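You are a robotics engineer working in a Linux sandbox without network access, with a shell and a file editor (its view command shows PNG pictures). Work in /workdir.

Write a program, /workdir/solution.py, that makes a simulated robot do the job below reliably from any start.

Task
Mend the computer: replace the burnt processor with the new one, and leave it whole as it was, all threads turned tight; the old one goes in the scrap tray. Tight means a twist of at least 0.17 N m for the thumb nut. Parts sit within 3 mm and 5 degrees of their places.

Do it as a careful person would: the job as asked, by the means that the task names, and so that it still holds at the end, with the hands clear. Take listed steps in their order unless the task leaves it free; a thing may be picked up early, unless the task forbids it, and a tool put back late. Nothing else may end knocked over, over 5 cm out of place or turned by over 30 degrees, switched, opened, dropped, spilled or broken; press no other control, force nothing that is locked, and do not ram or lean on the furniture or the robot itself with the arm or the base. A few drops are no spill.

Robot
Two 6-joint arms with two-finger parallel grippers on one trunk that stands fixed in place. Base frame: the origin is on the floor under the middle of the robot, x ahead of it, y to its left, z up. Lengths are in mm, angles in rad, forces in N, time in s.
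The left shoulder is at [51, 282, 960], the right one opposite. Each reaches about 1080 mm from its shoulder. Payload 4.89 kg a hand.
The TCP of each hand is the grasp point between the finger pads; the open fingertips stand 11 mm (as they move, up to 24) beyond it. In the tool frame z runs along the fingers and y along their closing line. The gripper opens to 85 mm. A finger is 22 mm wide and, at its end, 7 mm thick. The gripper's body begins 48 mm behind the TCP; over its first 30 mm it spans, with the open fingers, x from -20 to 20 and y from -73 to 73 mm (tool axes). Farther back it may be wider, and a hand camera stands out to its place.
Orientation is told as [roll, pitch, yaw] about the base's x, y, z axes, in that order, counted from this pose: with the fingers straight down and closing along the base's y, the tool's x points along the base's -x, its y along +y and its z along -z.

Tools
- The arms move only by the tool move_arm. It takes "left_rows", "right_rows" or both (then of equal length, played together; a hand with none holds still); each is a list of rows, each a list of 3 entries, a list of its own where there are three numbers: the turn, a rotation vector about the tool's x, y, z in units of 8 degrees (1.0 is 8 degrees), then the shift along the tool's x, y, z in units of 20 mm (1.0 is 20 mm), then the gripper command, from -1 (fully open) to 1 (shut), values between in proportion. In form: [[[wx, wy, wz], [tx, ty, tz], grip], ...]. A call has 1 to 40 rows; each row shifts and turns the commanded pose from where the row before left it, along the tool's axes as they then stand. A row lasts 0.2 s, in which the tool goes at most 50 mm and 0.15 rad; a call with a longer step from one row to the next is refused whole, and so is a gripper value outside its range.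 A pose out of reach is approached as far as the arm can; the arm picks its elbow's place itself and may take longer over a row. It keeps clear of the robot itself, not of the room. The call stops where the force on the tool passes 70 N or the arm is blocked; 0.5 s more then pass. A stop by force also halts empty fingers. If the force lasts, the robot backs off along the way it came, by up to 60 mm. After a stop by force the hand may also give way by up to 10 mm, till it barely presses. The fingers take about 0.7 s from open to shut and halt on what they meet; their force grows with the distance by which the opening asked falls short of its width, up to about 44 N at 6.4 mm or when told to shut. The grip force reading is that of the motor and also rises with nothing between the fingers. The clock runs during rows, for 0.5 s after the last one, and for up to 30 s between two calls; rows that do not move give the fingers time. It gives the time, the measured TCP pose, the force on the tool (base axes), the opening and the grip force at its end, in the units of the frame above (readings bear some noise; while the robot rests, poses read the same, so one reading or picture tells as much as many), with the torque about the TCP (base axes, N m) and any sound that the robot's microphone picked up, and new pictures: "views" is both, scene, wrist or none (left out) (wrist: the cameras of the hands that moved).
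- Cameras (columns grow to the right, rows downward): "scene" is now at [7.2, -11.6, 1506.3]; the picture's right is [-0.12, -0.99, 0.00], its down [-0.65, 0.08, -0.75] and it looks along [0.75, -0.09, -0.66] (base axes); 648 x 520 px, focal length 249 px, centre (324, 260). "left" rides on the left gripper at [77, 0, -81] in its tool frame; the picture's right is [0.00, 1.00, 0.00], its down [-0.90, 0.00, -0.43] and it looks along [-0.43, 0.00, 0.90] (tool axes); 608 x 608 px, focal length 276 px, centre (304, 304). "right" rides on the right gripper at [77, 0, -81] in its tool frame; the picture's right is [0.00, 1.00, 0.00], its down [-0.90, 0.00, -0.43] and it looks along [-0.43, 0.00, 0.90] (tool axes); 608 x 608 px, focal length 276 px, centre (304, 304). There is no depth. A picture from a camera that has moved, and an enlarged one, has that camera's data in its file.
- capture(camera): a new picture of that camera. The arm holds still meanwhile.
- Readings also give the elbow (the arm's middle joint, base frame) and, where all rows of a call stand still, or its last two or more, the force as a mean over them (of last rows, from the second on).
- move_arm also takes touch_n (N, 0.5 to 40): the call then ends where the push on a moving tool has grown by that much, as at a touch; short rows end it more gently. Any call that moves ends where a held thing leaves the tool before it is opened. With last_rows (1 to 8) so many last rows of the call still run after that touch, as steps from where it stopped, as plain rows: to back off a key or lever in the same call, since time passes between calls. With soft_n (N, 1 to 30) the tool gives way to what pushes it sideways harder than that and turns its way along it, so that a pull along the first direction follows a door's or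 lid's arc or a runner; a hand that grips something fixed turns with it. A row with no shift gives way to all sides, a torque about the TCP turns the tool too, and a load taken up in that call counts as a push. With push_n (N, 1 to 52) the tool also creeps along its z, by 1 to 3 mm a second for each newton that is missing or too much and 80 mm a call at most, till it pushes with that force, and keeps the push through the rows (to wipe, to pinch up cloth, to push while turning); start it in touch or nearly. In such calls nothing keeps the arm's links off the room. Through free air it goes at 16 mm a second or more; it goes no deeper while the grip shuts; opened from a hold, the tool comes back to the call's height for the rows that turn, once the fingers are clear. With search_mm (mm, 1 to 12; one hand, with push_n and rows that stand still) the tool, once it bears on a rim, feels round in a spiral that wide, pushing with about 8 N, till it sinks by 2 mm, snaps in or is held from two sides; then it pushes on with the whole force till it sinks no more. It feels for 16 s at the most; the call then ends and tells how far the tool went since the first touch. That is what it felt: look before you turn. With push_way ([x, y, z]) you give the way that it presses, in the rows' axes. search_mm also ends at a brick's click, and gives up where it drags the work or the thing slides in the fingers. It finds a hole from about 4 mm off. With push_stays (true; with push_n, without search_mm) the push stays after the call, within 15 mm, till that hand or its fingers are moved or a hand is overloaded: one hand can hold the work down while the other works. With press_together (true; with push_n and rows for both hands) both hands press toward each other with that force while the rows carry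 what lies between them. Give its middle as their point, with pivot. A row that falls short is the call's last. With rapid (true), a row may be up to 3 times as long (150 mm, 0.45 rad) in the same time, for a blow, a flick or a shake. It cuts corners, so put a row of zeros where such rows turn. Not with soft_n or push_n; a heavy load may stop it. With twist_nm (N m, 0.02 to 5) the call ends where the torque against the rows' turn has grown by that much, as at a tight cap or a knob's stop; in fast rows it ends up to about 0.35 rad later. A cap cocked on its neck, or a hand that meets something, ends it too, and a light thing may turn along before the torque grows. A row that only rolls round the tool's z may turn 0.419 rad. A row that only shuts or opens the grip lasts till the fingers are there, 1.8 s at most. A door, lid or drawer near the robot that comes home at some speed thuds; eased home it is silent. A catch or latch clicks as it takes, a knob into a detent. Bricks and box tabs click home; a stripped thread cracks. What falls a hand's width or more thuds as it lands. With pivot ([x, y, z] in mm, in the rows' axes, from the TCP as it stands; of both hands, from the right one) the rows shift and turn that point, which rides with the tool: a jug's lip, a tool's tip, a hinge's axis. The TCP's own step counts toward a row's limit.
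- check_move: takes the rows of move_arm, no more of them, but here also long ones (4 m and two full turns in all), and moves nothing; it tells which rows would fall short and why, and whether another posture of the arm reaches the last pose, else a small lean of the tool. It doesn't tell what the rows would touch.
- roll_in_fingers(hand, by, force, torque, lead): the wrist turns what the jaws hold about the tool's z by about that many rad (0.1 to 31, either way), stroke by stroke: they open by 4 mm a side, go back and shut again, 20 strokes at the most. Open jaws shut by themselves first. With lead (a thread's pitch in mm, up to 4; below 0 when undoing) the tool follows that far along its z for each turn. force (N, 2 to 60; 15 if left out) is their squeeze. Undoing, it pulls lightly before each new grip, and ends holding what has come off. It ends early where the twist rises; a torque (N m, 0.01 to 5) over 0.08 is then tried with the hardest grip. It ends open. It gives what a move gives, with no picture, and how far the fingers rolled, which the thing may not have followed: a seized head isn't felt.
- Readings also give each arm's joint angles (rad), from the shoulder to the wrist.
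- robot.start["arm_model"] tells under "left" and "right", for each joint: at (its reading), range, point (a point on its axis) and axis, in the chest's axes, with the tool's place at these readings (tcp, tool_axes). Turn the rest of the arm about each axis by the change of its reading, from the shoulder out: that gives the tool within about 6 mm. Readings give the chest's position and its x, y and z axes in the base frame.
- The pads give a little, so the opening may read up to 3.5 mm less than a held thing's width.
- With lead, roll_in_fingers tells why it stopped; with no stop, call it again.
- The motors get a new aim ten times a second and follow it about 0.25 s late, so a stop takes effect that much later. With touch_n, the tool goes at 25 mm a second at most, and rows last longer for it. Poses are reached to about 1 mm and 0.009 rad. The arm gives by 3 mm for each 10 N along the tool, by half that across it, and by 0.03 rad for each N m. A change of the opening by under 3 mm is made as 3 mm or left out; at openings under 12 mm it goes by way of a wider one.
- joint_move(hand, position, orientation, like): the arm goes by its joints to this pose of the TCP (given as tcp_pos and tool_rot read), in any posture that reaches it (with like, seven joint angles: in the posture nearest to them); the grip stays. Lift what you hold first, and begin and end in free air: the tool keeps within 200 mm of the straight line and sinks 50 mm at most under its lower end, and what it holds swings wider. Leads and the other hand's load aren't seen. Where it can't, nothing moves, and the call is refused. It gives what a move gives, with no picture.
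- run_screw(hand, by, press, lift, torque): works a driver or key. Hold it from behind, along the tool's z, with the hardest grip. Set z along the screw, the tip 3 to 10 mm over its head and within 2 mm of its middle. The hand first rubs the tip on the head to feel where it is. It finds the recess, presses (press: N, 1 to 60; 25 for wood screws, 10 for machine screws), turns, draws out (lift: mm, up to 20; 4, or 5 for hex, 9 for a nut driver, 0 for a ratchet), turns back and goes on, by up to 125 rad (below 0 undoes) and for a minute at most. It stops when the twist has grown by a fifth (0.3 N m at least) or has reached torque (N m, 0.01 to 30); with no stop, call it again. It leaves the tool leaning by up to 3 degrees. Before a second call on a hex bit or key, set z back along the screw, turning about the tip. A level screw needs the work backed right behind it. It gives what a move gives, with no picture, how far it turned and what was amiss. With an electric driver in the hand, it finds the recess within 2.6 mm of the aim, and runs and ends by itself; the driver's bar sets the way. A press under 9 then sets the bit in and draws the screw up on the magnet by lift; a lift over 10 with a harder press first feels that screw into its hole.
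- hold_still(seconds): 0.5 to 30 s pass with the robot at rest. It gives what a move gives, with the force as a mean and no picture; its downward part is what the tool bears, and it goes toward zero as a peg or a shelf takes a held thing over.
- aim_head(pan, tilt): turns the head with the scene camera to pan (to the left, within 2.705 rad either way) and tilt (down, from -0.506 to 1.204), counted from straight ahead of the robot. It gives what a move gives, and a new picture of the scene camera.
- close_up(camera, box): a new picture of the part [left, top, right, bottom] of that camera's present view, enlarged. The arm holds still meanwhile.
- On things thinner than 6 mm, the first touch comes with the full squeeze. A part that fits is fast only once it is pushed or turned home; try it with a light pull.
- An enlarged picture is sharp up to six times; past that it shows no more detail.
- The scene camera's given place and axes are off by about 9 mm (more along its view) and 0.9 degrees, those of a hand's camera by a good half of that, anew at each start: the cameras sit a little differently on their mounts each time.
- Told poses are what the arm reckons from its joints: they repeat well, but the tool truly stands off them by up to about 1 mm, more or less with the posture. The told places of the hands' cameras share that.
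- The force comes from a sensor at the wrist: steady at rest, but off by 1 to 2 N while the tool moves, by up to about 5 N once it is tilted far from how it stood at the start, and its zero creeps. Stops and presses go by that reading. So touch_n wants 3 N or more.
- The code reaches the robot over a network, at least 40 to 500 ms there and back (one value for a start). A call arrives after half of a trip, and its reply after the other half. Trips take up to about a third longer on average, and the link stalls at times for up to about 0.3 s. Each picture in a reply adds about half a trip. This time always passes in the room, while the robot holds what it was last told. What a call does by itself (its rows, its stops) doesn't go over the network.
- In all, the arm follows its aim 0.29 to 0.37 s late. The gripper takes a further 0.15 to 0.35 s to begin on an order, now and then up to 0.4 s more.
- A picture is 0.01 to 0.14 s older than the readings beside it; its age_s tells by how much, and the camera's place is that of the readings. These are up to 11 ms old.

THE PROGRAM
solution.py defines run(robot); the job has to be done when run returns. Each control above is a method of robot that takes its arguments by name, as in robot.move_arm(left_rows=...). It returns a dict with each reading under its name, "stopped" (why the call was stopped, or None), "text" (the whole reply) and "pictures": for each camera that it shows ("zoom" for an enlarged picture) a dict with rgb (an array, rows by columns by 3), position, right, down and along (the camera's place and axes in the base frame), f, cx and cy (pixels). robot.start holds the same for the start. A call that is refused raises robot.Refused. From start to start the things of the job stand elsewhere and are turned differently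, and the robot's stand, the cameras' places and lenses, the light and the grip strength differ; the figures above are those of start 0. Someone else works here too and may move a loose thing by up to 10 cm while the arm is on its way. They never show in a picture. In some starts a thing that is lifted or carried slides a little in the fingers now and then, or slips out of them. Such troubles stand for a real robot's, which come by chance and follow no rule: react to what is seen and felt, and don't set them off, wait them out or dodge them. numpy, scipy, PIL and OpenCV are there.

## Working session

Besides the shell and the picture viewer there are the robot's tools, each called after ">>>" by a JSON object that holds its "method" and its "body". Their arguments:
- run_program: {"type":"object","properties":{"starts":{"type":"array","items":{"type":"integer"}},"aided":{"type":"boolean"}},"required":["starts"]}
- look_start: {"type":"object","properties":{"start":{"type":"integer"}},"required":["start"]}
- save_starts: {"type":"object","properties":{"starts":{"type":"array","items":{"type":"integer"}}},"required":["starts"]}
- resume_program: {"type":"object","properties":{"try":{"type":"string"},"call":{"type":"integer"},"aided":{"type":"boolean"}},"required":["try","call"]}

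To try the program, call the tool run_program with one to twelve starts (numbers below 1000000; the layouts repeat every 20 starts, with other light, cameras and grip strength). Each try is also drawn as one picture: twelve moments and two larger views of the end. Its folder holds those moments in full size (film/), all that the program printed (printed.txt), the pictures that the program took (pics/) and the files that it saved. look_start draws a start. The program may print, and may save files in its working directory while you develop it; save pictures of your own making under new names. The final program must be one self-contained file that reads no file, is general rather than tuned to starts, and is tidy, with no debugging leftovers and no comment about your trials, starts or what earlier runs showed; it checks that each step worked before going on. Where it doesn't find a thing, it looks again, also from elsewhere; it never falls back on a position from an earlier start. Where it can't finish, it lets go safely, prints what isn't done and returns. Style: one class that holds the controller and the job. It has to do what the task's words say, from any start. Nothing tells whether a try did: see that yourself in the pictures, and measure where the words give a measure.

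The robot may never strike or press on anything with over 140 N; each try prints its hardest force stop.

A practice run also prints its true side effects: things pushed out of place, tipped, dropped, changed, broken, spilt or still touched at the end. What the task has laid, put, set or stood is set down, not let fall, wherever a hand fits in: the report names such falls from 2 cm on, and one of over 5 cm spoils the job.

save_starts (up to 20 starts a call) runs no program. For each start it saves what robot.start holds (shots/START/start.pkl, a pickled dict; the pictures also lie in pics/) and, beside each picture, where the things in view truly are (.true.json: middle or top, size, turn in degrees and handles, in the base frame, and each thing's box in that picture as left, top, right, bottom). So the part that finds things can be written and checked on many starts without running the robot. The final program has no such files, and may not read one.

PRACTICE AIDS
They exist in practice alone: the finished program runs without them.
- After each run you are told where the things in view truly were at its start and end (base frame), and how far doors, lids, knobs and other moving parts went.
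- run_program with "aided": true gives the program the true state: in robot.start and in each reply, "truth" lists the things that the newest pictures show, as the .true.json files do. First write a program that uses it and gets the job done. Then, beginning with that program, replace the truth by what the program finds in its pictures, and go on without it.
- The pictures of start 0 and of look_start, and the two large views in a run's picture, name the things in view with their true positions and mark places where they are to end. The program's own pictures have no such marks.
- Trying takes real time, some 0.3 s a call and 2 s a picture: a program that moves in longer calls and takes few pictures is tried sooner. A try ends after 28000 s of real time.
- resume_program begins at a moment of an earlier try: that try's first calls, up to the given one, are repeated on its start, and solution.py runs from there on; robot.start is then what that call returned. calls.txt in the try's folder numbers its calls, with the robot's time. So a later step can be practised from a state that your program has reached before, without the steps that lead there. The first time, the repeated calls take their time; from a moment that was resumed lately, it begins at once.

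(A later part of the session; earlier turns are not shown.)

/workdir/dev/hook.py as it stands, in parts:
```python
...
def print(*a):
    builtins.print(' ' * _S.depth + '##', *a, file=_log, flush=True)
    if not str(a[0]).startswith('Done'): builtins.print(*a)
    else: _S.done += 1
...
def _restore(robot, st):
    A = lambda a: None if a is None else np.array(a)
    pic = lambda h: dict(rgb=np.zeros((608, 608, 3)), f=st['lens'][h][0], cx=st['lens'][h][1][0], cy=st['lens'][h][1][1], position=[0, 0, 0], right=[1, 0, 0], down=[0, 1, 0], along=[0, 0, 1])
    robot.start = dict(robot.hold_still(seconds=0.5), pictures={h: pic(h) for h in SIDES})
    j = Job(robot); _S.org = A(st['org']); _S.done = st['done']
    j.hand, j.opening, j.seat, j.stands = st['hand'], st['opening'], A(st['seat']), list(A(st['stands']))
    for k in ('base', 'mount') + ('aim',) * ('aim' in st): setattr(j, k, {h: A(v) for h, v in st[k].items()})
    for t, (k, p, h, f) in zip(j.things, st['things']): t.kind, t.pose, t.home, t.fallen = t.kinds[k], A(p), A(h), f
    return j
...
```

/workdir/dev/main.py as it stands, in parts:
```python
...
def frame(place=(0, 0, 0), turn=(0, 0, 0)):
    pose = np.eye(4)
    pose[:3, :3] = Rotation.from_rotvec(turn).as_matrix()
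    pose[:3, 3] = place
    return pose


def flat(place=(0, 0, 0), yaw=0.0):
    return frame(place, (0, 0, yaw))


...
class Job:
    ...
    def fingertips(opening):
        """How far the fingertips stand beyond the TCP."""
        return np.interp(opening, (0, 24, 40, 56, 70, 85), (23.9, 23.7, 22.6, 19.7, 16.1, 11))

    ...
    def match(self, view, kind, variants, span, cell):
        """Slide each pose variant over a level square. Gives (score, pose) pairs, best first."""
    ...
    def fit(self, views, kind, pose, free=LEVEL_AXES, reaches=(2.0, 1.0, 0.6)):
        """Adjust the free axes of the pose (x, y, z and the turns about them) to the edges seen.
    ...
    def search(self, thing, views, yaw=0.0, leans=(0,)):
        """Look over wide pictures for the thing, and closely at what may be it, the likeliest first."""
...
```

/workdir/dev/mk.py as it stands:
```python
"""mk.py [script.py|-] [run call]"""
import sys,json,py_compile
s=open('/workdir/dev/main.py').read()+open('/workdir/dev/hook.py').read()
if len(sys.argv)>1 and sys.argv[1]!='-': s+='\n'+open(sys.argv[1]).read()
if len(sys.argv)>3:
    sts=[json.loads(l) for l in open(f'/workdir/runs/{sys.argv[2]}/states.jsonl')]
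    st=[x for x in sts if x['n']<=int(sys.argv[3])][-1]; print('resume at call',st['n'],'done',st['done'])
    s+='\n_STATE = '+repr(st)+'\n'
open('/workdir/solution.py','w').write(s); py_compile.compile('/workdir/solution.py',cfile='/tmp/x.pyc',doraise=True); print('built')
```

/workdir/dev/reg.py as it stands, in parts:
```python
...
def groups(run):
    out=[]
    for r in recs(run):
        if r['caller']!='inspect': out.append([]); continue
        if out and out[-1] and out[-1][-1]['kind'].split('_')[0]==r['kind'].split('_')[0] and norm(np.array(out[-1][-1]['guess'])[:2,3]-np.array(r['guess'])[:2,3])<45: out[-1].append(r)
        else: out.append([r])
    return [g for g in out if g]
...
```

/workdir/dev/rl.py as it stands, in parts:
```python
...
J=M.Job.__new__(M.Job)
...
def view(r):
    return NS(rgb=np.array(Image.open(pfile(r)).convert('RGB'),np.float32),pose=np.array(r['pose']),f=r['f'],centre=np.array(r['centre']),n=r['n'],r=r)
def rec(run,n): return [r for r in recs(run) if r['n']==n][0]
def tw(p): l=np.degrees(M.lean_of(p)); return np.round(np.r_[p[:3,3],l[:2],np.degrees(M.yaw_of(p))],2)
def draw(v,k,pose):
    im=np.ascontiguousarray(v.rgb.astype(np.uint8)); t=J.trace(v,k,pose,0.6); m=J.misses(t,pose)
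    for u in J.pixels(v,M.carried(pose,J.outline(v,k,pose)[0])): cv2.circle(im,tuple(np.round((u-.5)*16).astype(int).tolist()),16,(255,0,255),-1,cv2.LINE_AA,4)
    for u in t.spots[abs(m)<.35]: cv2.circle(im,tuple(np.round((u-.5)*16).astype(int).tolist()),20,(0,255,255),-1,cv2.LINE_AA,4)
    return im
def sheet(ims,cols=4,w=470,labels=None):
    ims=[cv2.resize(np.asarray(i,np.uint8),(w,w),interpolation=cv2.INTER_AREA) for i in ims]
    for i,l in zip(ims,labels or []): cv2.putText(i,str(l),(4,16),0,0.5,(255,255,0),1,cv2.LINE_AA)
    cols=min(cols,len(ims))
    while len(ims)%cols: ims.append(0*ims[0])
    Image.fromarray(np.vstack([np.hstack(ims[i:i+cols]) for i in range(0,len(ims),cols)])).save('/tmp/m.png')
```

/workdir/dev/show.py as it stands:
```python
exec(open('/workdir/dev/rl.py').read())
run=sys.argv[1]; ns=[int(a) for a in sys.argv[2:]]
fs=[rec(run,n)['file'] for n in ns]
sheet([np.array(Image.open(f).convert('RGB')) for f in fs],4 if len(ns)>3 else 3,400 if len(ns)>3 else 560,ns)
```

```bash
cd /workdir; sed -i "s/st\['hand'\], st\['opening'\], A/st['hand'], {h: min(v, 85.0) for h, v in st['opening'].items()}, A/" dev/hook.py; python3 dev/mk.py dev/x2.py 014_start0 269; grep KEYS runs/016_start0/log.txt; cat /tmp/reg.txt
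```

```text
resume at call 269 done 8
built
   KEYS close_up ['stopped', 'text', '3.71 times; it has an f, cx and cy of its own', 'truth', 'pictures'] 3.71 times; it has an f, cx and cy of its own
014_start2 [235, 237] new processor False chip None 0 None 3.6s None
014_start2 [373, 375] first nut False nut None 0 None 0.1s None
014_start2 [440, 442] first nut False nut None 0 None 0.1s None
014_start2 [552, 554] new processor False chip None 0 None 3.8s None
014_start2 {'board': (0.85, np.float64(0.85)), 'chip': (0.84, np.float64(0.855)), 'tray': (0.9, np.float64(0.92)), 'nut': (0.8, np.float64(0.87)), 'bar': (0.88, np.float64(0.94)), 'fan': (0.98, np.float64(0.99)), 'cooler': (0.83, np.float64(0.87)), 'socket': (0.93, np.float64(0.93))}
014_start3 [268, 270] new processor False chip None 0 None 2.8s None
014_start3 [560, 562] new processor False chip None 0 None 3.2s None
014_start3 {'board': (0.84, np.float64(0.84)), 'chip': (0.88, np.float64(0.9299999999999999)), 'tray': (0.88, np.float64(0.96)), 'nut': (0.81, np.float64(0.89)), 'bar': (0.73, np.float64(0.9099999999999999)), 'fan': (0.9, np.float64(0.97)), 'cooler': (0.81, np.float64(0.86)), 'socket': (0.95, np.float64(0.95))}
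014_start4 [557, 559] new processor False chip None 0 None 3.2s None
014_start4 {'board': (0.87, np.float64(0.87)), 'chip': (0.84, np.float64(0.89)), 'tray': (0.86, np.float64(0.895)), 'nut': (0.82, np.float64(0.895)), 'bar': (0.96, np.float64(0.98)), 'fan': (0.92, np.float64(0.94)), 'cooler': (0.77, np.float64(0.85)), 'socket': (0.95, np.float64(0.95))}
014_start5 [234, 237] new processor False chip None 0 None 3.1s None
```

>>> {"method": "resume_program", "body": {"try": "014_start0", "call": 269, "aided": true}}

```text
start 0: the program ran to its end; ended at 682 s after 101 calls; force stops 0; side effects: none; picture: runs/017_start0/film.png
truly, at the start (base frame, mm): new processor middle [905.0, 50.0, 760.0], turned -90.0 degrees; copper cooler middle [755.0, -120.0, 798.0], turned -90.0 degrees; cooler fan middle [755.0, -120.0, 811.0], turned -90.0 degrees; clamp bar middle [755.0, -120.0, 821.0], turned -90.0 degrees; thumb nut middle [755.0, -78.0, 831.0], turned -90.0 degrees; thumb nut middle [755.0, -162.0, 831.0], turned -90.0 degrees; retro scrap top [915.0, -310.0, 753.0], turned -90.0 degrees
truly, at the end (base frame, mm): new processor middle [809.0, 34.0, 758.0], turned -93.0 degrees; copper cooler middle [699.0, -306.0, 768.0], turned -90.0 degrees; cooler fan middle [700.0, 70.0, 755.0], turned -90.0 degrees; clamp bar middle [805.0, 40.0, 752.0], turned -90.0 degrees; thumb nut middle [745.0, 10.0, 756.0], turned 179.0 degrees; thumb nut middle [685.0, 10.0, 756.0], turned -178.0 degrees; burnt processor middle [913.0, -310.0, 756.0], turned 0.0 degrees; retro scrap top [915.0, -310.0, 753.0], turned -90.0 degrees
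```

```bash
cd /workdir; cut -c1-200 runs/017_start0/log.txt | sed -n '20,400p' | grep -v '^ *\.[0-9]* t[0-9]* . n[0-9]*  p'; cat /tmp/reg.txt | tail -n +13
```

```text
< locate None 
< plan (left,[0.0 3.4 21.3 y-90.0 l-8.6,0.0]) 
> pick new processor left [0.0 3.4 21.3 y-90.0 l-8.6,0.0]
 > grip new processor left [0.0 3.4 21.3 y-90.0 l-8.6,0.0] None
  .277 t526 l n2 {'touch_n': 6} p[904.0, 53.2, 801.3] r[0.002, -0.15, -1.571] F[-0.2, -0.9, 0.8] Tz0.01 o51.2 
  < close_up v278 
  .279 t527 l n2 {'touch_n': 6} p[904.2, 52.9, 798.1] r[0.002, -0.15, -1.571] F[-0.5, -0.4, 0.8] Tz0.03 o51.2 
   .280 t530 l n9 {'touch_n': 4.0} p[903.9, 53.2, 776.9] r[0.002, -0.15, -1.571] F[-0.6, -1.0, 0.3] Tz0.02 o51.2 
  < lower -0.89 at [89.9 173.8 28.4 y-90.0 l-8.6,-0.2] goal [90.5 173.6 29.3 y-90.1 l-8.6,0.0]
 < grip True hold [0.4 0.0 -21.1 y89.9 l-0.2,8.7]
 .282 t533 l n2 {'touch_n': 8.0} p[904.6, 53.1, 782.9] r[0.002, -0.15, -1.571] F[-0.4, -0.8, -0.3] Tz0.01 o40.0 
< pick True 
> put_aside
 > hover [-10.0 130.0 0.0 y0.1 l0.0,0.0] 17
  .285 t538 l n7 {'touch_n': 6} p[804.2, 13.4, 786.9] r[0.002, -0.15, -1.571] F[-0.3, -0.6, 0.3] Tz0.02 o40.0 
   < close_up v286 
  < check_hold None hold [10.3 -2.0 -30.6 y89.7 l1.4,3.7] at [-11.8 119.3 9.6 y-0.3 l-4.9,-1.6]TRUE[-10.4 130.0 18..25 y0 t2]
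   < close_up v289 
  < check_hold None hold [19.9 -1.0 -37.9 y91.1 l2.7,10.1] at [-9.4 120.2 11.9 y1.2 l6.2,-1.2]TRUE[-8.4 140.0 26..36 y0 t5]
   < close_up v292 
  < check_hold None hold [20.1 -1.1 -38.2 y90.9 l2.7,10.1] at [-10.2 129.5 18.4 y-0.3 l-0.0,-0.2]TRUE[-8.4 152.0 31..39 y-1 t2]
 < hover True 
 > touch_down [-10.0 130.0 0.0 y0.1 l0.0,0.0]
  .293 t544 l n2 {'touch_n': 6} p[807.2, 36.6, 797.7] r[-0.046, -0.176, -1.585] F[-0.7, -1.0, 0.5] Tz0.03 o40.0 
   .294 t546 l n8 {'touch_n': 4.5} p[807.0, 36.2, 778.4] r[-0.046, -0.176, -1.585] F[-0.6, -1.0, 0.5] Tz0.02 o40.0 
  < lower -0.18 at [-7.0 156.9 29.8 y-91.1 l-10.0,2.7] goal [-6.9 156.4 30.0 y-90.8 l-10.0,2.8]
 < touch_down -4.18 
< put_aside True 
> turn_up new processor
 < plan (right,[0.0 0.0 21.6 y90.0 l0.0,0.0]) 
 > pick new processor right [0.0 0.0 21.6 y90.0 l0.0,0.0]
  > grip new processor right [0.0 0.0 21.6 y90.0 l0.0,0.0] None
   .299 t562 r n6 {'touch_n': 6} p[802.6, 10.8, 787.7] r[-0.005, 0.002, 1.573] F[-0.1, -0.3, -0.2] Tz-0.02 o51.5 
   < close_up v300 
   .301 t563 r n2 {'touch_n': 6} p[803.3, 10.7, 784.8] r[-0.005, 0.002, 1.573] F[-0.2, -0.2, -0.8] Tz0.0 o51.5 
    .302 t566 r n8 {'touch_n': 4.0} p[803.7, 10.8, 769.0] r[-0.003, 0.002, 1.573] F[-0.3, -0.1, 0.9] Tz-0.02 o51.5 row 8 (right hand): the force on the tool changed by as much as was asked; the 
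   < lower 3.70 at [-10.1 131.1 21.1 y90.1 l-0.0,-0.2] goal [-10.3 130.5 17.4 y89.8 l-0.0,-0.1]
  < grip False 
 < pick False 
< turn_up None 
> turn_up new processor
 < plan (right,[0.0 0.0 21.6 y90.0 l0.0,0.0]) 
 > pick new processor right [0.0 0.0 21.6 y90.0 l0.0,0.0]
  > grip new processor right [0.0 0.0 21.6 y90.0 l0.0,0.0] None
   .305 t570 r n2 {'touch_n': 6} p[803.6, 10.8, 786.2] r[-0.005, 0.002, 1.573] F[-0.6, -0.1, -0.3] Tz-0.01 o51.5 
   < close_up v306 
   .307 t572 r n2 {'touch_n': 6} p[803.5, 10.6, 783.2] r[-0.005, 0.002, 1.573] F[-0.1, -0.3, -0.4] Tz0.01 o51.5 
    .308 t574 r n8 {'touch_n': 4.0} p[804.1, 10.7, 769.0] r[-0.005, 0.002, 1.573] F[-0.3, -0.3, 0.4] Tz-0.01 o51.5 row 8 (right hand): the force on the tool changed by as much as was asked; the 
   < lower 3.70 at [-9.7 131.0 21.1 y90.1 l-0.0,-0.4] goal [-10.3 130.5 17.4 y89.8 l-0.0,-0.1]
  < grip False 
 < pick False 
< turn_up None 
> turn_up new processor
 < plan (right,[0.0 0.0 21.6 y90.0 l0.0,0.0]) 
 > pick new processor right [0.0 0.0 21.6 y90.0 l0.0,0.0]
  > grip new processor right [0.0 0.0 21.6 y90.0 l0.0,0.0] None
   .311 t579 r n2 {'touch_n': 6} p[803.8, 10.4, 786.7] r[-0.005, 0.002, 1.573] F[-0.1, -0.4, -0.3] Tz0.0 o51.5 
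   < close_up v312 
   .313 t580 r n2 {'touch_n': 6} p[803.7, 10.6, 783.3] r[-0.005, 0.002, 1.573] F[-0.1, -0.2, -0.1] Tz-0.01 o51.5 
    .314 t582 r n8 {'touch_n': 4.0} p[804.0, 10.6, 769.1] r[-0.005, 0.002, 1.573] F[0.1, 0.0, 0.4] Tz-0.02 o51.5 row 8 (right hand): the force on the tool changed by as much as was asked; the 
   < lower 3.80 at [-9.8 130.9 21.2 y90.1 l-0.0,-0.4] goal [-10.3 130.5 17.4 y89.8 l-0.0,-0.1]
  < grip False 
 < pick False 
< turn_up None 
> turn_up new processor
 < plan (right,[0.0 0.0 21.6 y90.0 l0.0,0.0]) 
 > pick new processor right [0.0 0.0 21.6 y90.0 l0.0,0.0]
  > grip new processor right [0.0 0.0 21.6 y90.0 l0.0,0.0] None
   .317 t587 r n2 {'touch_n': 6} p[803.6, 10.6, 786.0] r[-0.005, 0.002, 1.573] F[-0.6, -0.2, -0.5] Tz0.0 o51.5 
   < close_up v318 
   .319 t589 r n2 {'touch_n': 6} p[803.5, 10.4, 783.0] r[-0.005, 0.002, 1.573] F[-0.8, -0.2, -0.1] Tz0.0 o51.5 
    .320 t591 r n8 {'touch_n': 4.0} p[804.0, 10.7, 769.1] r[-0.005, 0.002, 1.573] F[-0.1, -0.6, 0.7] Tz-0.01 o51.5 row 8 (right hand): the force on the tool changed by as much as was asked; the 
   < lower 3.80 at [-9.8 131.0 21.2 y90.1 l-0.0,-0.4] goal [-10.3 130.5 17.4 y89.8 l-0.0,-0.1]
  < grip False 
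 < pick False 
< turn_up None 
TURNED chip [-10.2 130.4 -4.2 y-0.2 l-0.0,-0.1]
< close_up v323 
SHOTS new processor chip_over [-10.2 130.4 0.0 y143.0 l0.0,0.0] TRUE[-9.4 153.0 6..12 y-1 t0]
< close_up v325 
< close_up v328 
< close_up v330 
< close_up v332 
SHOTS new processor chip_over [-9.4 153.0 0.0 y143.0 l0.0,0.0] TRUE[-9.4 153.0 6..12 y-1 t0]
> turn_up new processor
 < plan (right,[0.0 0.0 22.1 y-90.0 l0.0,0.0]) 
 > pick new processor right [0.0 0.0 22.1 y-90.0 l0.0,0.0]
  > grip new processor right [0.0 0.0 22.1 y-90.0 l0.0,0.0] None
   .335 t626 r n5 {'touch_n': 6} p[802.6, 33.2, 789.8] r[0.003, 0.003, 0.925] F[-0.7, 0.0, -0.7] Tz-0.02 o51.5 
   < close_up v336 
   .337 t627 r n2 {'touch_n': 6} p[804.3, 33.3, 787.2] r[0.003, 0.003, 0.925] F[-0.8, -0.4, -0.5] Tz-0.02 o51.5 
    .338 t629 r n7 {'touch_n': 4.0} p[804.8, 33.3, 777.5] r[0.003, 0.002, 0.925] F[-0.3, 0.0, 0.8] Tz-0.01 o51.5 row 7 (right hand): the force on the tool changed by as much as was asked; the 
    .339 t631 r n4 {'touch_n': 4.0} p[804.8, 33.3, 777.5] r[0.003, 0.003, 0.925] F[-0.3, -0.4, 0.3] Tz-0.01 o51.5 row 3 (right hand): the force on the tool changed by as much as was asked; the 
   < lower 7.56 at [-9.0 153.6 29.7 y53.0 l0.0,0.2] goal [-9.4 153.0 22.1 y53.0 l0.0,0.0]
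  < grip False 
 < pick False 
< turn_up None 
> turn_up new processor
 < plan (right,[0.0 0.0 22.1 y-90.0 l0.0,0.0]) 
 > pick new processor right [0.0 0.0 22.1 y-90.0 l0.0,0.0]
  > grip new processor right [0.0 0.0 22.1 y-90.0 l0.0,0.0] None
   < close_up v342 
   .343 t635 r n2 {'touch_n': 6} p[804.7, 33.2, 787.1] r[0.003, 0.003, 0.925] F[-0.8, -0.2, -0.4] Tz-0.03 o51.5 
    .344 t637 r n8 {'touch_n': 4.0} p[804.9, 33.5, 777.4] r[0.002, 0.002, 0.925] F[-0.4, -0.3, 1.0] Tz-0.03 o51.5 row 8 (right hand): the force on the tool changed by as much as was asked; the 
    .345 t639 r n3 {'touch_n': 4.0} p[804.5, 33.5, 777.2] r[0.002, 0.003, 0.925] F[-0.6, -0.5, 1.1] Tz-0.03 o51.5 row 3 (right hand): the force on the tool changed by as much as was asked; the 
   < lower 7.26 at [-9.3 153.8 29.4 y53.0 l-0.0,0.1] goal [-9.4 153.0 22.1 y53.0 l0.0,0.0]
  < grip False 
 < pick False 
< turn_up None 
> turn_up new processor
 < plan (right,[0.0 0.0 22.1 y180.0 l0.0,0.0]) 
 > pick new processor right [0.0 0.0 22.1 y180.0 l0.0,0.0]
  > grip new processor right [0.0 0.0 22.1 y180.0 l0.0,0.0] None
   < close_up v348 
   .349 t648 r n2 {'touch_n': 6} p[804.3, 33.2, 787.3] r[-0.003, 0.002, -2.22] F[0.1, -0.8, -0.6] Tz-0.01 o51.5 
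    .350 t650 r n8 {'touch_n': 4.0} p[804.8, 33.3, 777.6] r[-0.002, 0.002, -2.22] F[-0.7, -0.1, 0.7] Tz-0.02 o51.5 row 8 (right hand): the force on the tool changed by as much as was asked; the 
    .351 t651 r n4 {'touch_n': 4.0} p[804.9, 33.3, 777.6] r[-0.002, 0.002, -2.22] F[-0.5, -0.3, 1.2] Tz-0.02 o51.5 row 3 (right hand): the force on the tool changed by as much as was asked; the 
   < lower 7.66 at [-8.9 153.6 29.8 y-127.2 l0.2,-0.0] goal [-9.4 153.0 22.1 y-127.0 l0.0,0.0]
  < grip False 
 < pick False 
< turn_up None 
> turn_up new processor
 < plan (right,[0.0 0.0 22.1 y180.0 l0.0,0.0]) 
 > pick new processor right [0.0 0.0 22.1 y180.0 l0.0,0.0]
  > grip new processor right [0.0 0.0 22.1 y180.0 l0.0,0.0] None
   < close_up v354 
   .355 t656 r n2 {'touch_n': 6} p[804.6, 33.2, 787.3] r[-0.003, 0.002, -2.22] F[-0.7, -0.7, -0.6] Tz-0.02 o51.5 
    .356 t658 r n8 {'touch_n': 4.0} p[804.5, 33.6, 777.2] r[-0.003, 0.002, -2.22] F[-0.3, 0.1, 0.5] Tz-0.03 o51.5 row 8 (right hand): the force on the tool changed by as much as was asked; the 
    .357 t659 r n3 {'touch_n': 4.0} p[804.8, 33.6, 776.9] r[-0.003, 0.002, -2.22] F[0.0, -0.7, -0.5] Tz-0.03 o51.5 row 3 (right hand): the force on the tool changed by as much as was asked; the 
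   < lower 6.96 at [-9.0 153.9 29.1 y-127.2 l0.3,-0.0] goal [-9.4 153.0 22.1 y-127.0 l0.0,0.0]
  < grip False 
 < pick False 
< turn_up None 
TURNED chip_over [-9.4 153.0 0.0 y53.0 l0.0,0.0]
< close_up v360 
SHOTS new processor chip [-9.4 153.0 0.0 y53.0 l0.0,0.0] TRUE[-6.4 154.0 6..12 y-3 t0]
< close_up v362 
< close_up v365 
< close_up v367 
< close_up v369 
SHOTS new processor chip [-6.4 154.0 0.0 y53.0 l0.0,0.0] TRUE[-6.4 154.0 6..12 y-3 t0]
END t 681.6 wall 272.13547444343567
014_start5 [552, 554] new processor False chip None 0 None 3.1s None
014_start5 {'board': (0.84, np.float64(0.84)), 'chip': (0.87, np.float64(0.9299999999999999)), 'tray': (0.89, np.float64(0.975)), 'nut': (0.8, np.float64(0.84)), 'bar': (0.93, np.float64(0.96)), 'fan': (0.96, np.float64(0.97)), 'cooler': (0.83, np.float64(0.86)), 'socket': (0.96, np.float64(0.96))}
014_start6 [559, 561] new processor False chip None 0 None 3.4s None
014_start6 {'board': (0.83, np.float64(0.84)), 'chip': (0.88, np.float64(0.94)), 'tray': (0.75, np.float64(0.925)), 'nut': (0.82, np.float64(0.91)), 'bar': (0.9, np.float64(0.92)), 'fan': (0.97, np.float64(0.98)), 'cooler': (0.78, np.float64(0.78)), 'socket': (0.95, np.float64(0.95))}
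014_start7 [222, 224] cooler True cooler [-59.88   0.05  30.3    0.     0.    -0.01] 0.68 None 2.1s None
014_start7 [270, 272] new processor False chip None 0 None 3.9s None
014_start7 [587, 589] new processor False chip None 0 None 3.1s None
014_start7 {'board': (0.85, np.float64(0.865)), 'chip': (0.85, np.float64(0.885)), 'tray': (0.91, np.float64(0.94)), 'nut': (0.88, np.float64(0.905)), 'bar': (0.86, np.float64(0.905)), 'fan': (0.91, np.float64(0.92)), 'cooler': (0.68, np.float64(0.76)), 'socket': (0.95, np.float64(0.95))}
014_start8 [429, 431] first nut False nut None 0 None 0.3s 0
014_start8 {'board': (0.84, np.float64(0.84)), 'chip': (0.88, np.float64(0.91)), 'tray': (0.82, np.float64(0.83)), 'nut': (0.83, np.float64(0.875)), 'bar': (0.78, np.float64(0.96)), 'fan': (0.95, np.float64(0.98)), 'cooler': (0.84, np.float64(0.86)), 'socket': (0.93, np.float64(0.93))}
014_start9 [133, 135] first nut False nut None 0 None 2.0s None
014_start9 [164, 166] first nut False nut None 0 None 1.4s None
014_start9 [168, 170] first nut False nut None 0 None 2.3s None
014_start9 [296, 298] new processor False chip None 0 None 3.2s None
014_start9 [316, 318] new processor False chip None 0 None 3.1s None
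014_start9 [356, 358] cooler False cooler None 0 None 2.3s None
014_start9 [360, 362] cooler False cooler None 0 None 1.7s None
014_start9 [496, 498] first nut False nut None 0 None 1.9s None
014_start9 [504] first nut False nut None 0 None 0.5s None
014_start9 [591, 593] mainboard False board None 0 None 1.4s None
014_start9 [618, 620] first nut False nut None 0 None 1.6s None
014_start9 [697, 699] mainboard False board None 0 None 1.3s None
014_start9 {'board': (0.73, np.float64(0.85)), 'chip': (0.91, np.float64(0.97)), 'tray': (0.79, np.float64(0.84)), 'nut': (0.72, np.float64(0.9)), 'bar': (0.87, np.float64(0.92)), 'fan': (0.91, np.float64(0.97)), 'cooler': (0.71, np.float64(0.75)), 'socket': (0.94, np.float64(0.94))}
014_start10 [659, 661] new processor False chip None 0 None 3.4s None
014_start10 {'board': (0.79, np.float64(0.84)), 'chip': (0.86, np.float64(0.88)), 'tray': (0.75, np.float64(0.8500000000000001)), 'nut': (0.85, np.float64(0.91)), 'bar': (0.84, np.float64(0.92)), 'fan': (0.9, np.float64(0.93)), 'cooler': (0.84, np.float64(0.85)), 'socket': (0.95, np.float64(0.95))}
014_start11 [236, 239] new processor False chip None 0 None 3.9s None
014_start11 [267, 269] burnt processor False chip None 0 None 4.6s None
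014_start11 [558, 560] new processor False chip None 0 None 3.7s None
014_start11 {'board': (0.87, np.float64(0.87)), 'chip': (0.91, np.float64(0.935)), 'tray': (0.78, np.float64(0.895)), 'nut': (0.81, np.float64(0.895)), 'bar': (0.85, np.float64(0.93)), 'fan': (0.86, np.float64(0.97)), 'cooler': (0.83, np.float64(0.85)), 'socket': (0.93, np.float64(0.93))}
```

```bash
cd /workdir; python3 -c "
import json
st=[json.loads(l) for l in open('runs/014_start0/states.jsonl')][-1]
for t in st['things']: print(t[0],[round(r[3],1) for r in t[1][:3]])"; cat dev/oldstate.py; python3 dev/show.py 017_start0 286 289 292
```

```text
0 [-59.8, -0.1, 0.0]
0 [100.7, -189.4, 0.0]
0 [90.4, 170.1, 8.0]
0 [98.7, -189.4, 4.0]
0 [-115.0, -185.0, 0.0]
0 [-115.0, 190.0, 0.0]
0 [-10.0, 160.0, 0.0]
0 [-70.0, 130.0, 0.0]
0 [-130.0, 130.0, 0.0]
"""Rebuild a state from an old run's log: oldstate.py run call done"""
exec(open('/workdir/dev/rl.py').read())
import re
from scipy.spatial.transform import Rotation as R
run,call,done=sys.argv[1],int(sys.argv[2]),int(sys.argv[3])
L=open(f'/workdir/runs/{run}/log.txt').read().split('\n')
told={};opening={};n=0;base={};mount={};lens={};V={r['n']:r for r in recs(run)}
names=['mainboard','scrap tray','new processor','burnt processor','cooler','fan','clamp bar','first nut','second nut']
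poses={};cur=None;held=None;hand='right';seat=None;stand=None
def P(t):
    x,y,z,yaw=map(float,re.match(r'\[(\S+) (\S+) (\S+) y(\S+)',t).groups()); return M.flat((x,y,z),np.radians(yaw))
for l in L:
    m=re.match(r' *\.(\d+) t\d+ (\w) .*p(\[.*?\]) r(\[.*?\]) F.*Tz\S+ o(\S+)',l)
    if m:
        if int(m.group(1))>call: break
        hand={'l':'left','r':'right'}[m.group(2)]; told[hand]=M.frame(eval(m.group(3)),R.from_euler('xyz',eval(m.group(4))).as_rotvec()); opening[hand]=float(m.group(5))
    m=re.search(r'(capture|close_up) v(\d+)',l)
    if m:
        r=V[int(m.group(2))]; h=r['hand']
        if m.group(1)=='capture': lens[h]=(r['f'],r['centre'])
        base[h]=np.array(r['where'])@inv(told[h]); mount[h]=inv(np.array(r['where']))@np.array(r['pose'])
        if h not in lens or m.group(1)=='capture': last=h
    m=re.search(r'> (locate|pick) (.*)',l)
    if m: cur=[x for x in names if m.group(2).startswith(x)][0]
    if '> read_socket' in l: cur='socket'
    m=re.search(r'< confirm True (\[.*)',l)
    if m: poses[cur]=P(m.group(1)); 
    if m and cur=='new processor' and stand is None: stand=poses[cur]
    m=re.search(r'> touch_down (\[.*)',l)
    if m: poses[cur]=P(m.group(1))
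seat=poses.get('socket',poses['mainboard'])
homes=[None,None]+[M.flat((0,y,k.level)) for y,k in zip((0,0,0,0,0,42,-42),(M.CHIP,M.CHIP,M.COOLER,M.FAN,M.BAR,M.NUT,M.NUT))]
T=lambda a:None if a is None else a.tolist()
org=[t['centre'] for r in V.values() for t in r['truth'] if 'work board' in t['name']][0]
st=dict(n=call,done=done,org=[org[0]+.4,org[1],749],hand=hand,opening=opening,seat=T(seat),stands=[T(stand)],base={h:T(v) for h,v in base.items()},mount={h:T(v) for h,v in mount.items()},lens=lens,
 things=[(0,T(poses[nm] if nm in poses else seat@h),T(h),False) for nm,h in zip(names,homes)])
for nm,t in zip(names,st['things']): print(nm,tw(np.array(t[1])))
for h in base: print(h,tw(base[h]),mount[h][:3,3])
open(f'/workdir/runs/{run}/states.jsonl','a').write(json.dumps(st)+'\n')
```

View /tmp/m.png

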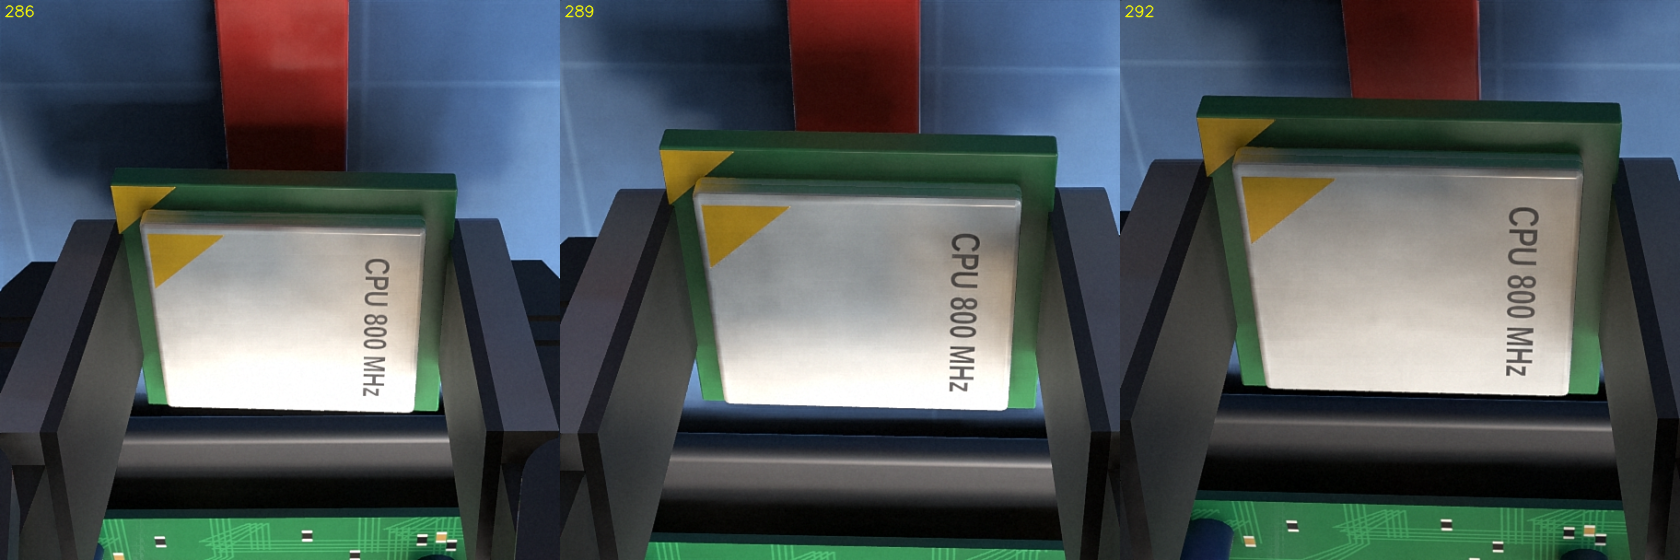

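```bash
cd /workdir; cat > /tmp/h1.py <<'EOF'
exec(open('/workdir/dev/c1.py').read().split("if __name__")[0])
r=rec('017_start0',286); v=view(r); W=np.array(r['where']); hold=inv(W)@np.array(r['guess']); v.pose=inv(W)@v.pose; kind=M.CHIP
print(tw(hold))
pad=M.flat((0,0,6-J.fingertips(40)))
slid=[pad@M.frame((0,0,d),(0,p,0))@inv(pad)@hold for d in np.arange(-12,3,2.0) for p in np.arange(-0.6,0.61,0.06)]
h,s=J.fit([v],kind,hold,M.UPRIGHT_AXES); print('up',tw(h),s); ims=[draw(v,kind,hold),draw(v,kind,h)]
for sc,st in [(s,h),(0,hold)]+J.match(v,kind,slid,12,0.6)[:6]:
    o,rv=J.fit([v],kind,st,M.ALL_AXES); print(round(sc,2),tw(st),'->',tw(o),round(rv,2)); ims.append(draw(v,kind,o))
sheet(ims[:6],3,560)
EOF
python3 /tmp/h1.py
```

```text
[  0.4    0.   -21.1   -0.16   8.72  89.94]
up [  1.65   0.01 -21.68  -0.16   8.72  90.06] 0.6133333333333333
0.61 [  1.65   0.01 -21.68  -0.16   8.72  90.06] -> [  2.31   0.01 -21.76  -0.06   6.66  90.24] 0.69
0 [  0.4    0.   -21.1   -0.16   8.72  89.94] -> [  1.78   0.07 -21.2    1.73   5.85  89.74] 0.83
0.81 [  5.18  -0.6  -25.1   -0.16   8.72  89.94] -> [ 10.33  -2.03 -30.58   1.45   3.74  89.68] 0.69
0.79 [  3.92  -0.59 -23.1   -0.16   8.72  89.94] -> [  2.61   0.03 -21.98  -0.59   7.54  90.55] 0.66
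0.78 [  7.1    0.   -27.1   -0.16   8.72  89.94] -> [  8.65   0.91 -28.37   1.87   4.97  89.97] 0.63
0.78 [  2.12   0.   -21.1   -0.16   8.72  89.94] -> [  2.56   0.03 -21.95  -0.61   7.46  90.57] 0.64
0.78 [ 11.61  -2.57 -33.07  -0.16   5.28  89.93] -> [ 10.28  -2.05 -30.53   1.57   3.79  89.77] 0.7
0.77 [  8.74  -0.62 -29.07  -0.16   5.28  89.93] -> [ 10.56  -2.   -30.88   1.27   3.55  89.53] 0.68
```

View /tmp/m.png

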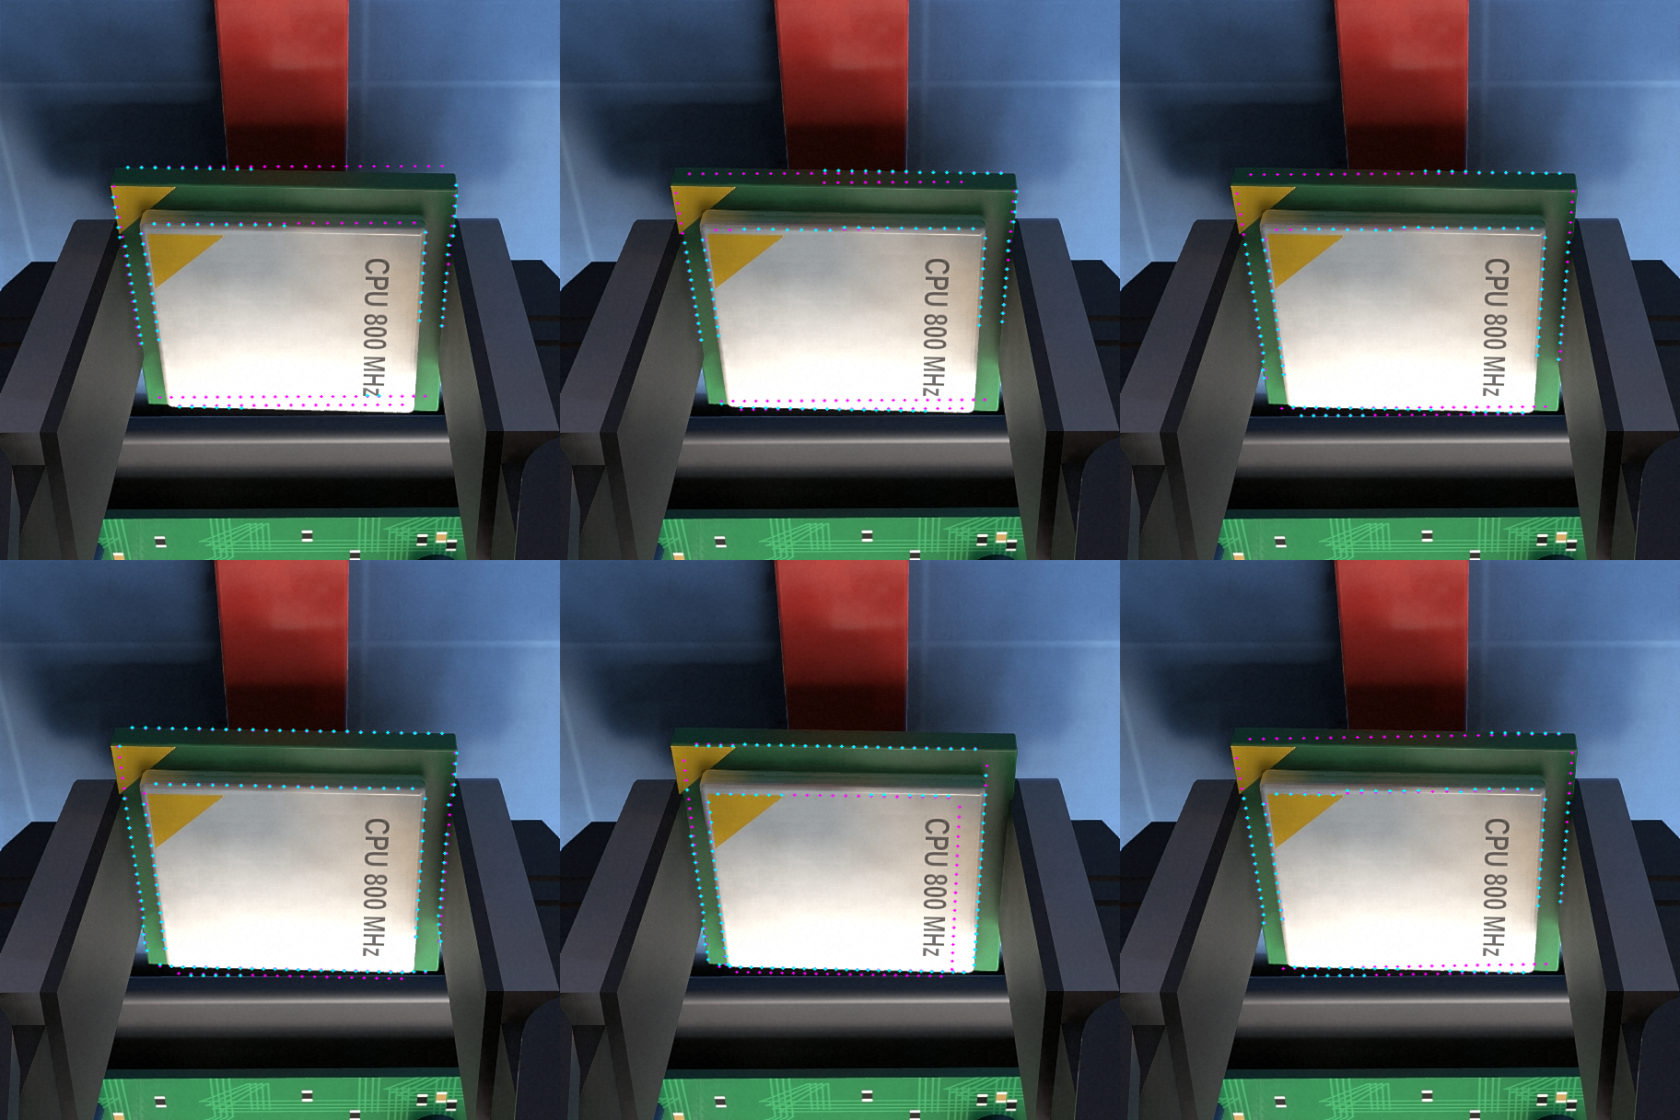

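```bash
cd /workdir; python3 - <<'EOF'
import re,glob
import numpy as np
P=r'\[(\S+) (\S+) (\S+) y(\S+) l(\S+),(\S+?)\]'
ys=[]
for run in sorted(glob.glob('runs/014_start*')):
    last=None;name=None
    for l in open(run+'/log.txt'):
        m=re.search(r'> pick (.*?) (left|right)',l)
        if m: name=m[1]
        m=re.search(r'grip True hold '+P,l)
        if m: last=np.array(list(map(float,m.groups())))
        m=re.search(r'close_up v(\d+)',l)
        if m: n=m[1]
        m=re.search(r'check_hold None hold '+P+'(.*)',l)
        if m:
            h=np.array(list(map(float,m.groups()[:6]))); d=h-last; d[3]=(d[3]+180)%360-180; ys.append(h[1])
            if abs(d[:3]).max()>1.5 or abs(d[3:]).max()>1.5: print(run[5:],n,name,d.round(1),m[7].strip())
            last=h
print(np.percentile(np.abs(ys),[50,90,99,100]),len(ys))
EOF
```

```text
014_start0 116 second nut [ 0.000e+00 -1.000e-01 -5.000e-01 -1.505e+02 -0.000e+00 -2.000e-01] at [-130.5 130.0 16.9 y0.4 l0.1,-0.1]
014_start0 172 first nut [ 7.00e-01 -1.00e-01 -4.00e-01 -1.44e+02 -0.00e+00  1.00e-01] at [-70.3 129.7 16.9 y0.4 l0.2,-0.1]
014_start0 249 burnt processor [ 1.2 -0.2 -1.3 -0.3 -0.1 -3.1] at [100.8 -189.7 35.8 y89.3 l0.0,-3.1]
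014_start0 285 new processor [ 1.7  0.  -0.7  0.   0.   0. ] at [-9.8 128.9 16.7 y0.0 l-0.0,0.0]
014_start1 119 second nut [ 1.000e-01  0.000e+00 -1.600e+00 -1.427e+02 -4.000e-01  0.000e+00] at [-129.0 130.1 15.4 y0.2 l0.2,-0.0]TRUE[-129.4 130.0 15..31 y269 t0]
014_start1 174 first nut [ 1.000e-01  0.000e+00  0.000e+00 -1.374e+02 -1.000e-01  0.000e+00] at [-70.3 130.1 17.2 y0.3 l0.1,-0.0]TRUE[-71.4 130.0 17..32 y269 t0]
014_start1 251 burnt processor [ 1.4  0.1 -1.8  0.1  0.3 -2.1] at [104.2 -189.1 36.8 y90.5 l0.6,-2.2]TRUE[101.6 -190.0 38..45 y91 t1]
014_start10 114 second nut [-2.000e-01 -1.000e-01  0.000e+00 -1.406e+02 -2.000e-01 -1.000e-01] at [-130.2 -155.4 17.2 y0.3 l0.2,-0.2]
014_start10 170 first nut [ 8.000e-01  1.000e-01 -1.000e-01 -1.762e+02  2.000e-01 -3.000e-01] at [-130.2 129.1 16.4 y0.2 l-0.3,0.1]
014_start10 252 burnt processor [ 1.6 -0.1 -1.8 -0.1  0.   0. ] at [102.4 -190.8 41.3 y-89.9 l0.2,-11.6]
014_start11 112 second nut [ 0.000e+00 -1.000e-01  2.200e+00 -1.407e+02 -1.000e-01  2.000e-01] at [-129.3 -155.5 18.8 y0.2 l-0.1,-0.2]
014_start11 169 first nut [ 5.000e-01  1.000e-01 -1.200e+00 -1.764e+02 -1.000e-01  3.000e-01] at [-130.5 129.4 15.7 y0.5 l-0.3,-0.1]
014_start11 280 new processor [ 1.6  0.2 -1.5 -0.5  0.   0. ] at [-8.1 145.8 15.1 y-0.4 l-0.0,-0.3]
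014_start2 114 second nut [-1.000e-01  0.000e+00 -1.000e-01 -1.429e+02  2.000e-01  2.000e-01] at [-130.7 129.5 16.7 y0.1 l-0.0,-0.1]
014_start2 170 first nut [ 0.000e+00  0.000e+00 -5.000e-01 -1.374e+02 -1.000e-01  0.000e+00] at [-69.1 129.4 16.6 y0.1 l-0.2,0.1]
014_start2 247 burnt processor [ 2.   0.1 -1.9  0.1  0.4 -2. ] at [102.8 -190.3 36.6 y-89.6 l0.4,-2.3]
014_start3 117 second nut [ 2.000e-01  1.000e-01 -5.000e-01 -1.431e+02  0.000e+00  1.000e-01] at [-129.0 130.4 16.7 y0.0 l-0.1,0.2]
014_start3 170 first nut [   0.3    0.    -0.4 -137.3    0.    -0.3] at [-70.0 129.7 16.6 y0.1 l0.0,0.1]
014_start3 361 clamp bar [ 0.1  0.  -1.8 -0.2  0.   0. ] at [-60.0 0.3 94.2 y-0.5 l0.3,-0.4]
014_start4 114 second nut [ 4.000e-01  1.000e-01 -6.000e-01 -1.408e+02 -1.000e-01  1.000e-01] at [-130.0 -154.9 16.1 y-0.0 l0.0,0.3]
014_start4 168 first nut [ 4.000e-01 -1.000e-01  2.000e-01 -1.759e+02  2.000e-01 -0.000e+00] at [-130.4 129.1 16.7 y0.2 l-0.3,0.2]
014_start4 225 cooler [ 2.5  0.1 -1.7  0.   0.2 -1.5] at [-55.4 -182.1 14.8 y-0.0 l1.6,0.2]
014_start4 285 new processor [ 1.6 -0.1 -1.4 -0.3  0.   0. ] at [-8.5 144.7 16.3 y-0.3 l-0.0,-0.0]
014_start5 113 second nut [ 1.000e-01 -0.000e+00 -9.000e-01 -1.363e+02 -0.000e+00  2.000e-01] at [-130.1 -155.4 16.2 y0.4 l-0.1,-0.0]
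014_start5 168 first nut [ 4.000e-01 -1.000e-01  4.000e-01 -1.733e+02 -3.000e-01 -3.000e-01] at [-131.2 129.1 17.5 y0.5 l0.0,0.3]
014_start5 249 burnt processor [ 1.5  0.  -1.6  0.  -0.4 -1.8] at [102.9 -188.8 37.1 y-89.9 l-0.2,-7.3]
014_start6 118 second nut [ 0.000e+00  1.000e-01 -1.600e+00 -1.429e+02  1.000e-01  0.000e+00] at [-129.2 130.6 15.7 y0.3 l-0.1,0.1]
014_start7 113 second nut [-1.000e-01 -1.000e-01 -2.000e-01 -1.394e+02 -1.000e-01 -1.000e-01] at [-130.1 129.4 16.6 y0.6 l-0.1,0.0]
014_start7 170 first nut [ 4.000e-01  0.000e+00  1.000e-01 -1.776e+02  2.000e-01 -1.000e-01] at [-69.6 131.1 17.4 y-0.3 l0.3,-0.1]
014_start7 258 burnt processor [ 1.5  0.  -1.4 -0.1  0.1 -2. ] at [102.0 -189.5 36.8 y90.0 l0.2,-2.3]
014_start7 291 new processor [ 1.1  0.1 -0.9  0.5  2.8 -1.9] at [-59.9 -0.2 40.9 y0.5 l-1.8,-2.8]
014_start8 118 second nut [ 6.000e-01  0.000e+00 -1.000e-01 -1.428e+02 -1.000e-01  1.000e-01] at [-129.2 131.3 16.0 y-0.3 l-0.1,-0.1]TRUE[-130.4 131.0 16..31 y269 t0]
014_start8 174 first nut [   0.3    0.    -0.4 -137.2   -0.3    0. ] at [-69.6 130.4 16.8 y0.0 l-0.0,-0.1]TRUE[-70.4 130.0 17..32 y269 t0]
014_start8 450 second nut [0.1 0.1 2.1 0.  0.  0. ] at [-60.1 -41.9 97.8 y44.5 l-0.4,-0.2]TRUE[-60.4 -42.0 98..113 y-28 t1]
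014_start9 231 first nut [ 6.000e-01 -0.000e+00 -8.000e-01 -1.356e+02  1.000e-01 -1.000e-01] at [-129.5 189.7 15.6 y-2.1 l-0.1,0.0]
014_start9 520 second nut [ 1.2 -0.5 -1.6  0.1 -2.5 -8.2] at [-102.4 15.9 102.1 y89.3 l3.5,7.9]
014_start9 523 second nut [ 1.2 -0.7 -0.9 -0.1 -3.5 -5.4] at [-101.5 12.4 94.1 y89.1 l4.0,5.2]
014_start9 527 second nut [ 1.2 -0.6 -0.9 -0.1 -2.9 -4.7] at [-101.5 11.9 93.2 y88.9 l3.4,4.9]
014_start9 531 second nut [ 1.4 -0.6 -0.8 -1.2 -3.  -5.9] at [-100.8 12.6 93.8 y87.7 l3.5,6.0]
014_start9 549 second nut [ 1.2 -1.1 -5.3  0.  -4.7 -4.6] at [-101.2 13.9 96.9 y179.0 l5.8,4.6]
014_start9 567 second nut [ 1.6 -1.  -5.5 -0.4 -4.6 -5.9] at [-104.5 15.4 99.2 y-0.9 l4.7,6.1]
014_start9 648 second nut [ 2.6 -0.3 -1.3  0.1 -1.3 -9.1] at [-71.0 -105.2 102.2 y34.3 l3.0,9.1]
014_start9 651 second nut [ 1.5  0.  -0.1  0.  -0.1 -6.4] at [-66.2 -105.7 94.8 y34.2 l1.5,6.4]
014_start9 655 second nut [  5.1   0.   -1.2   0.2   0.  -15.3] at [-68.8 -105.1 92.1 y34.3 l3.0,15.2]
014_start9 659 second nut [-2.1  0.   1.1  0.   0.   0. ] at [-63.4 -106.0 97.1 y34.2 l0.2,0.1]
014_start9 740 second nut [ 0.8  0.5 -7.8  0.1  2.2 -6.3] at [-26.6 -170.6 90.1 y-61.0 l-0.3,6.6]
014_start9 744 second nut [ 2.1  0.2 -1.1  0.   1.8 -7. ] at [-27.5 -170.1 92.8 y-61.0 l0.4,7.6]
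[0.1   0.2   1.302 2.4  ] 184
```

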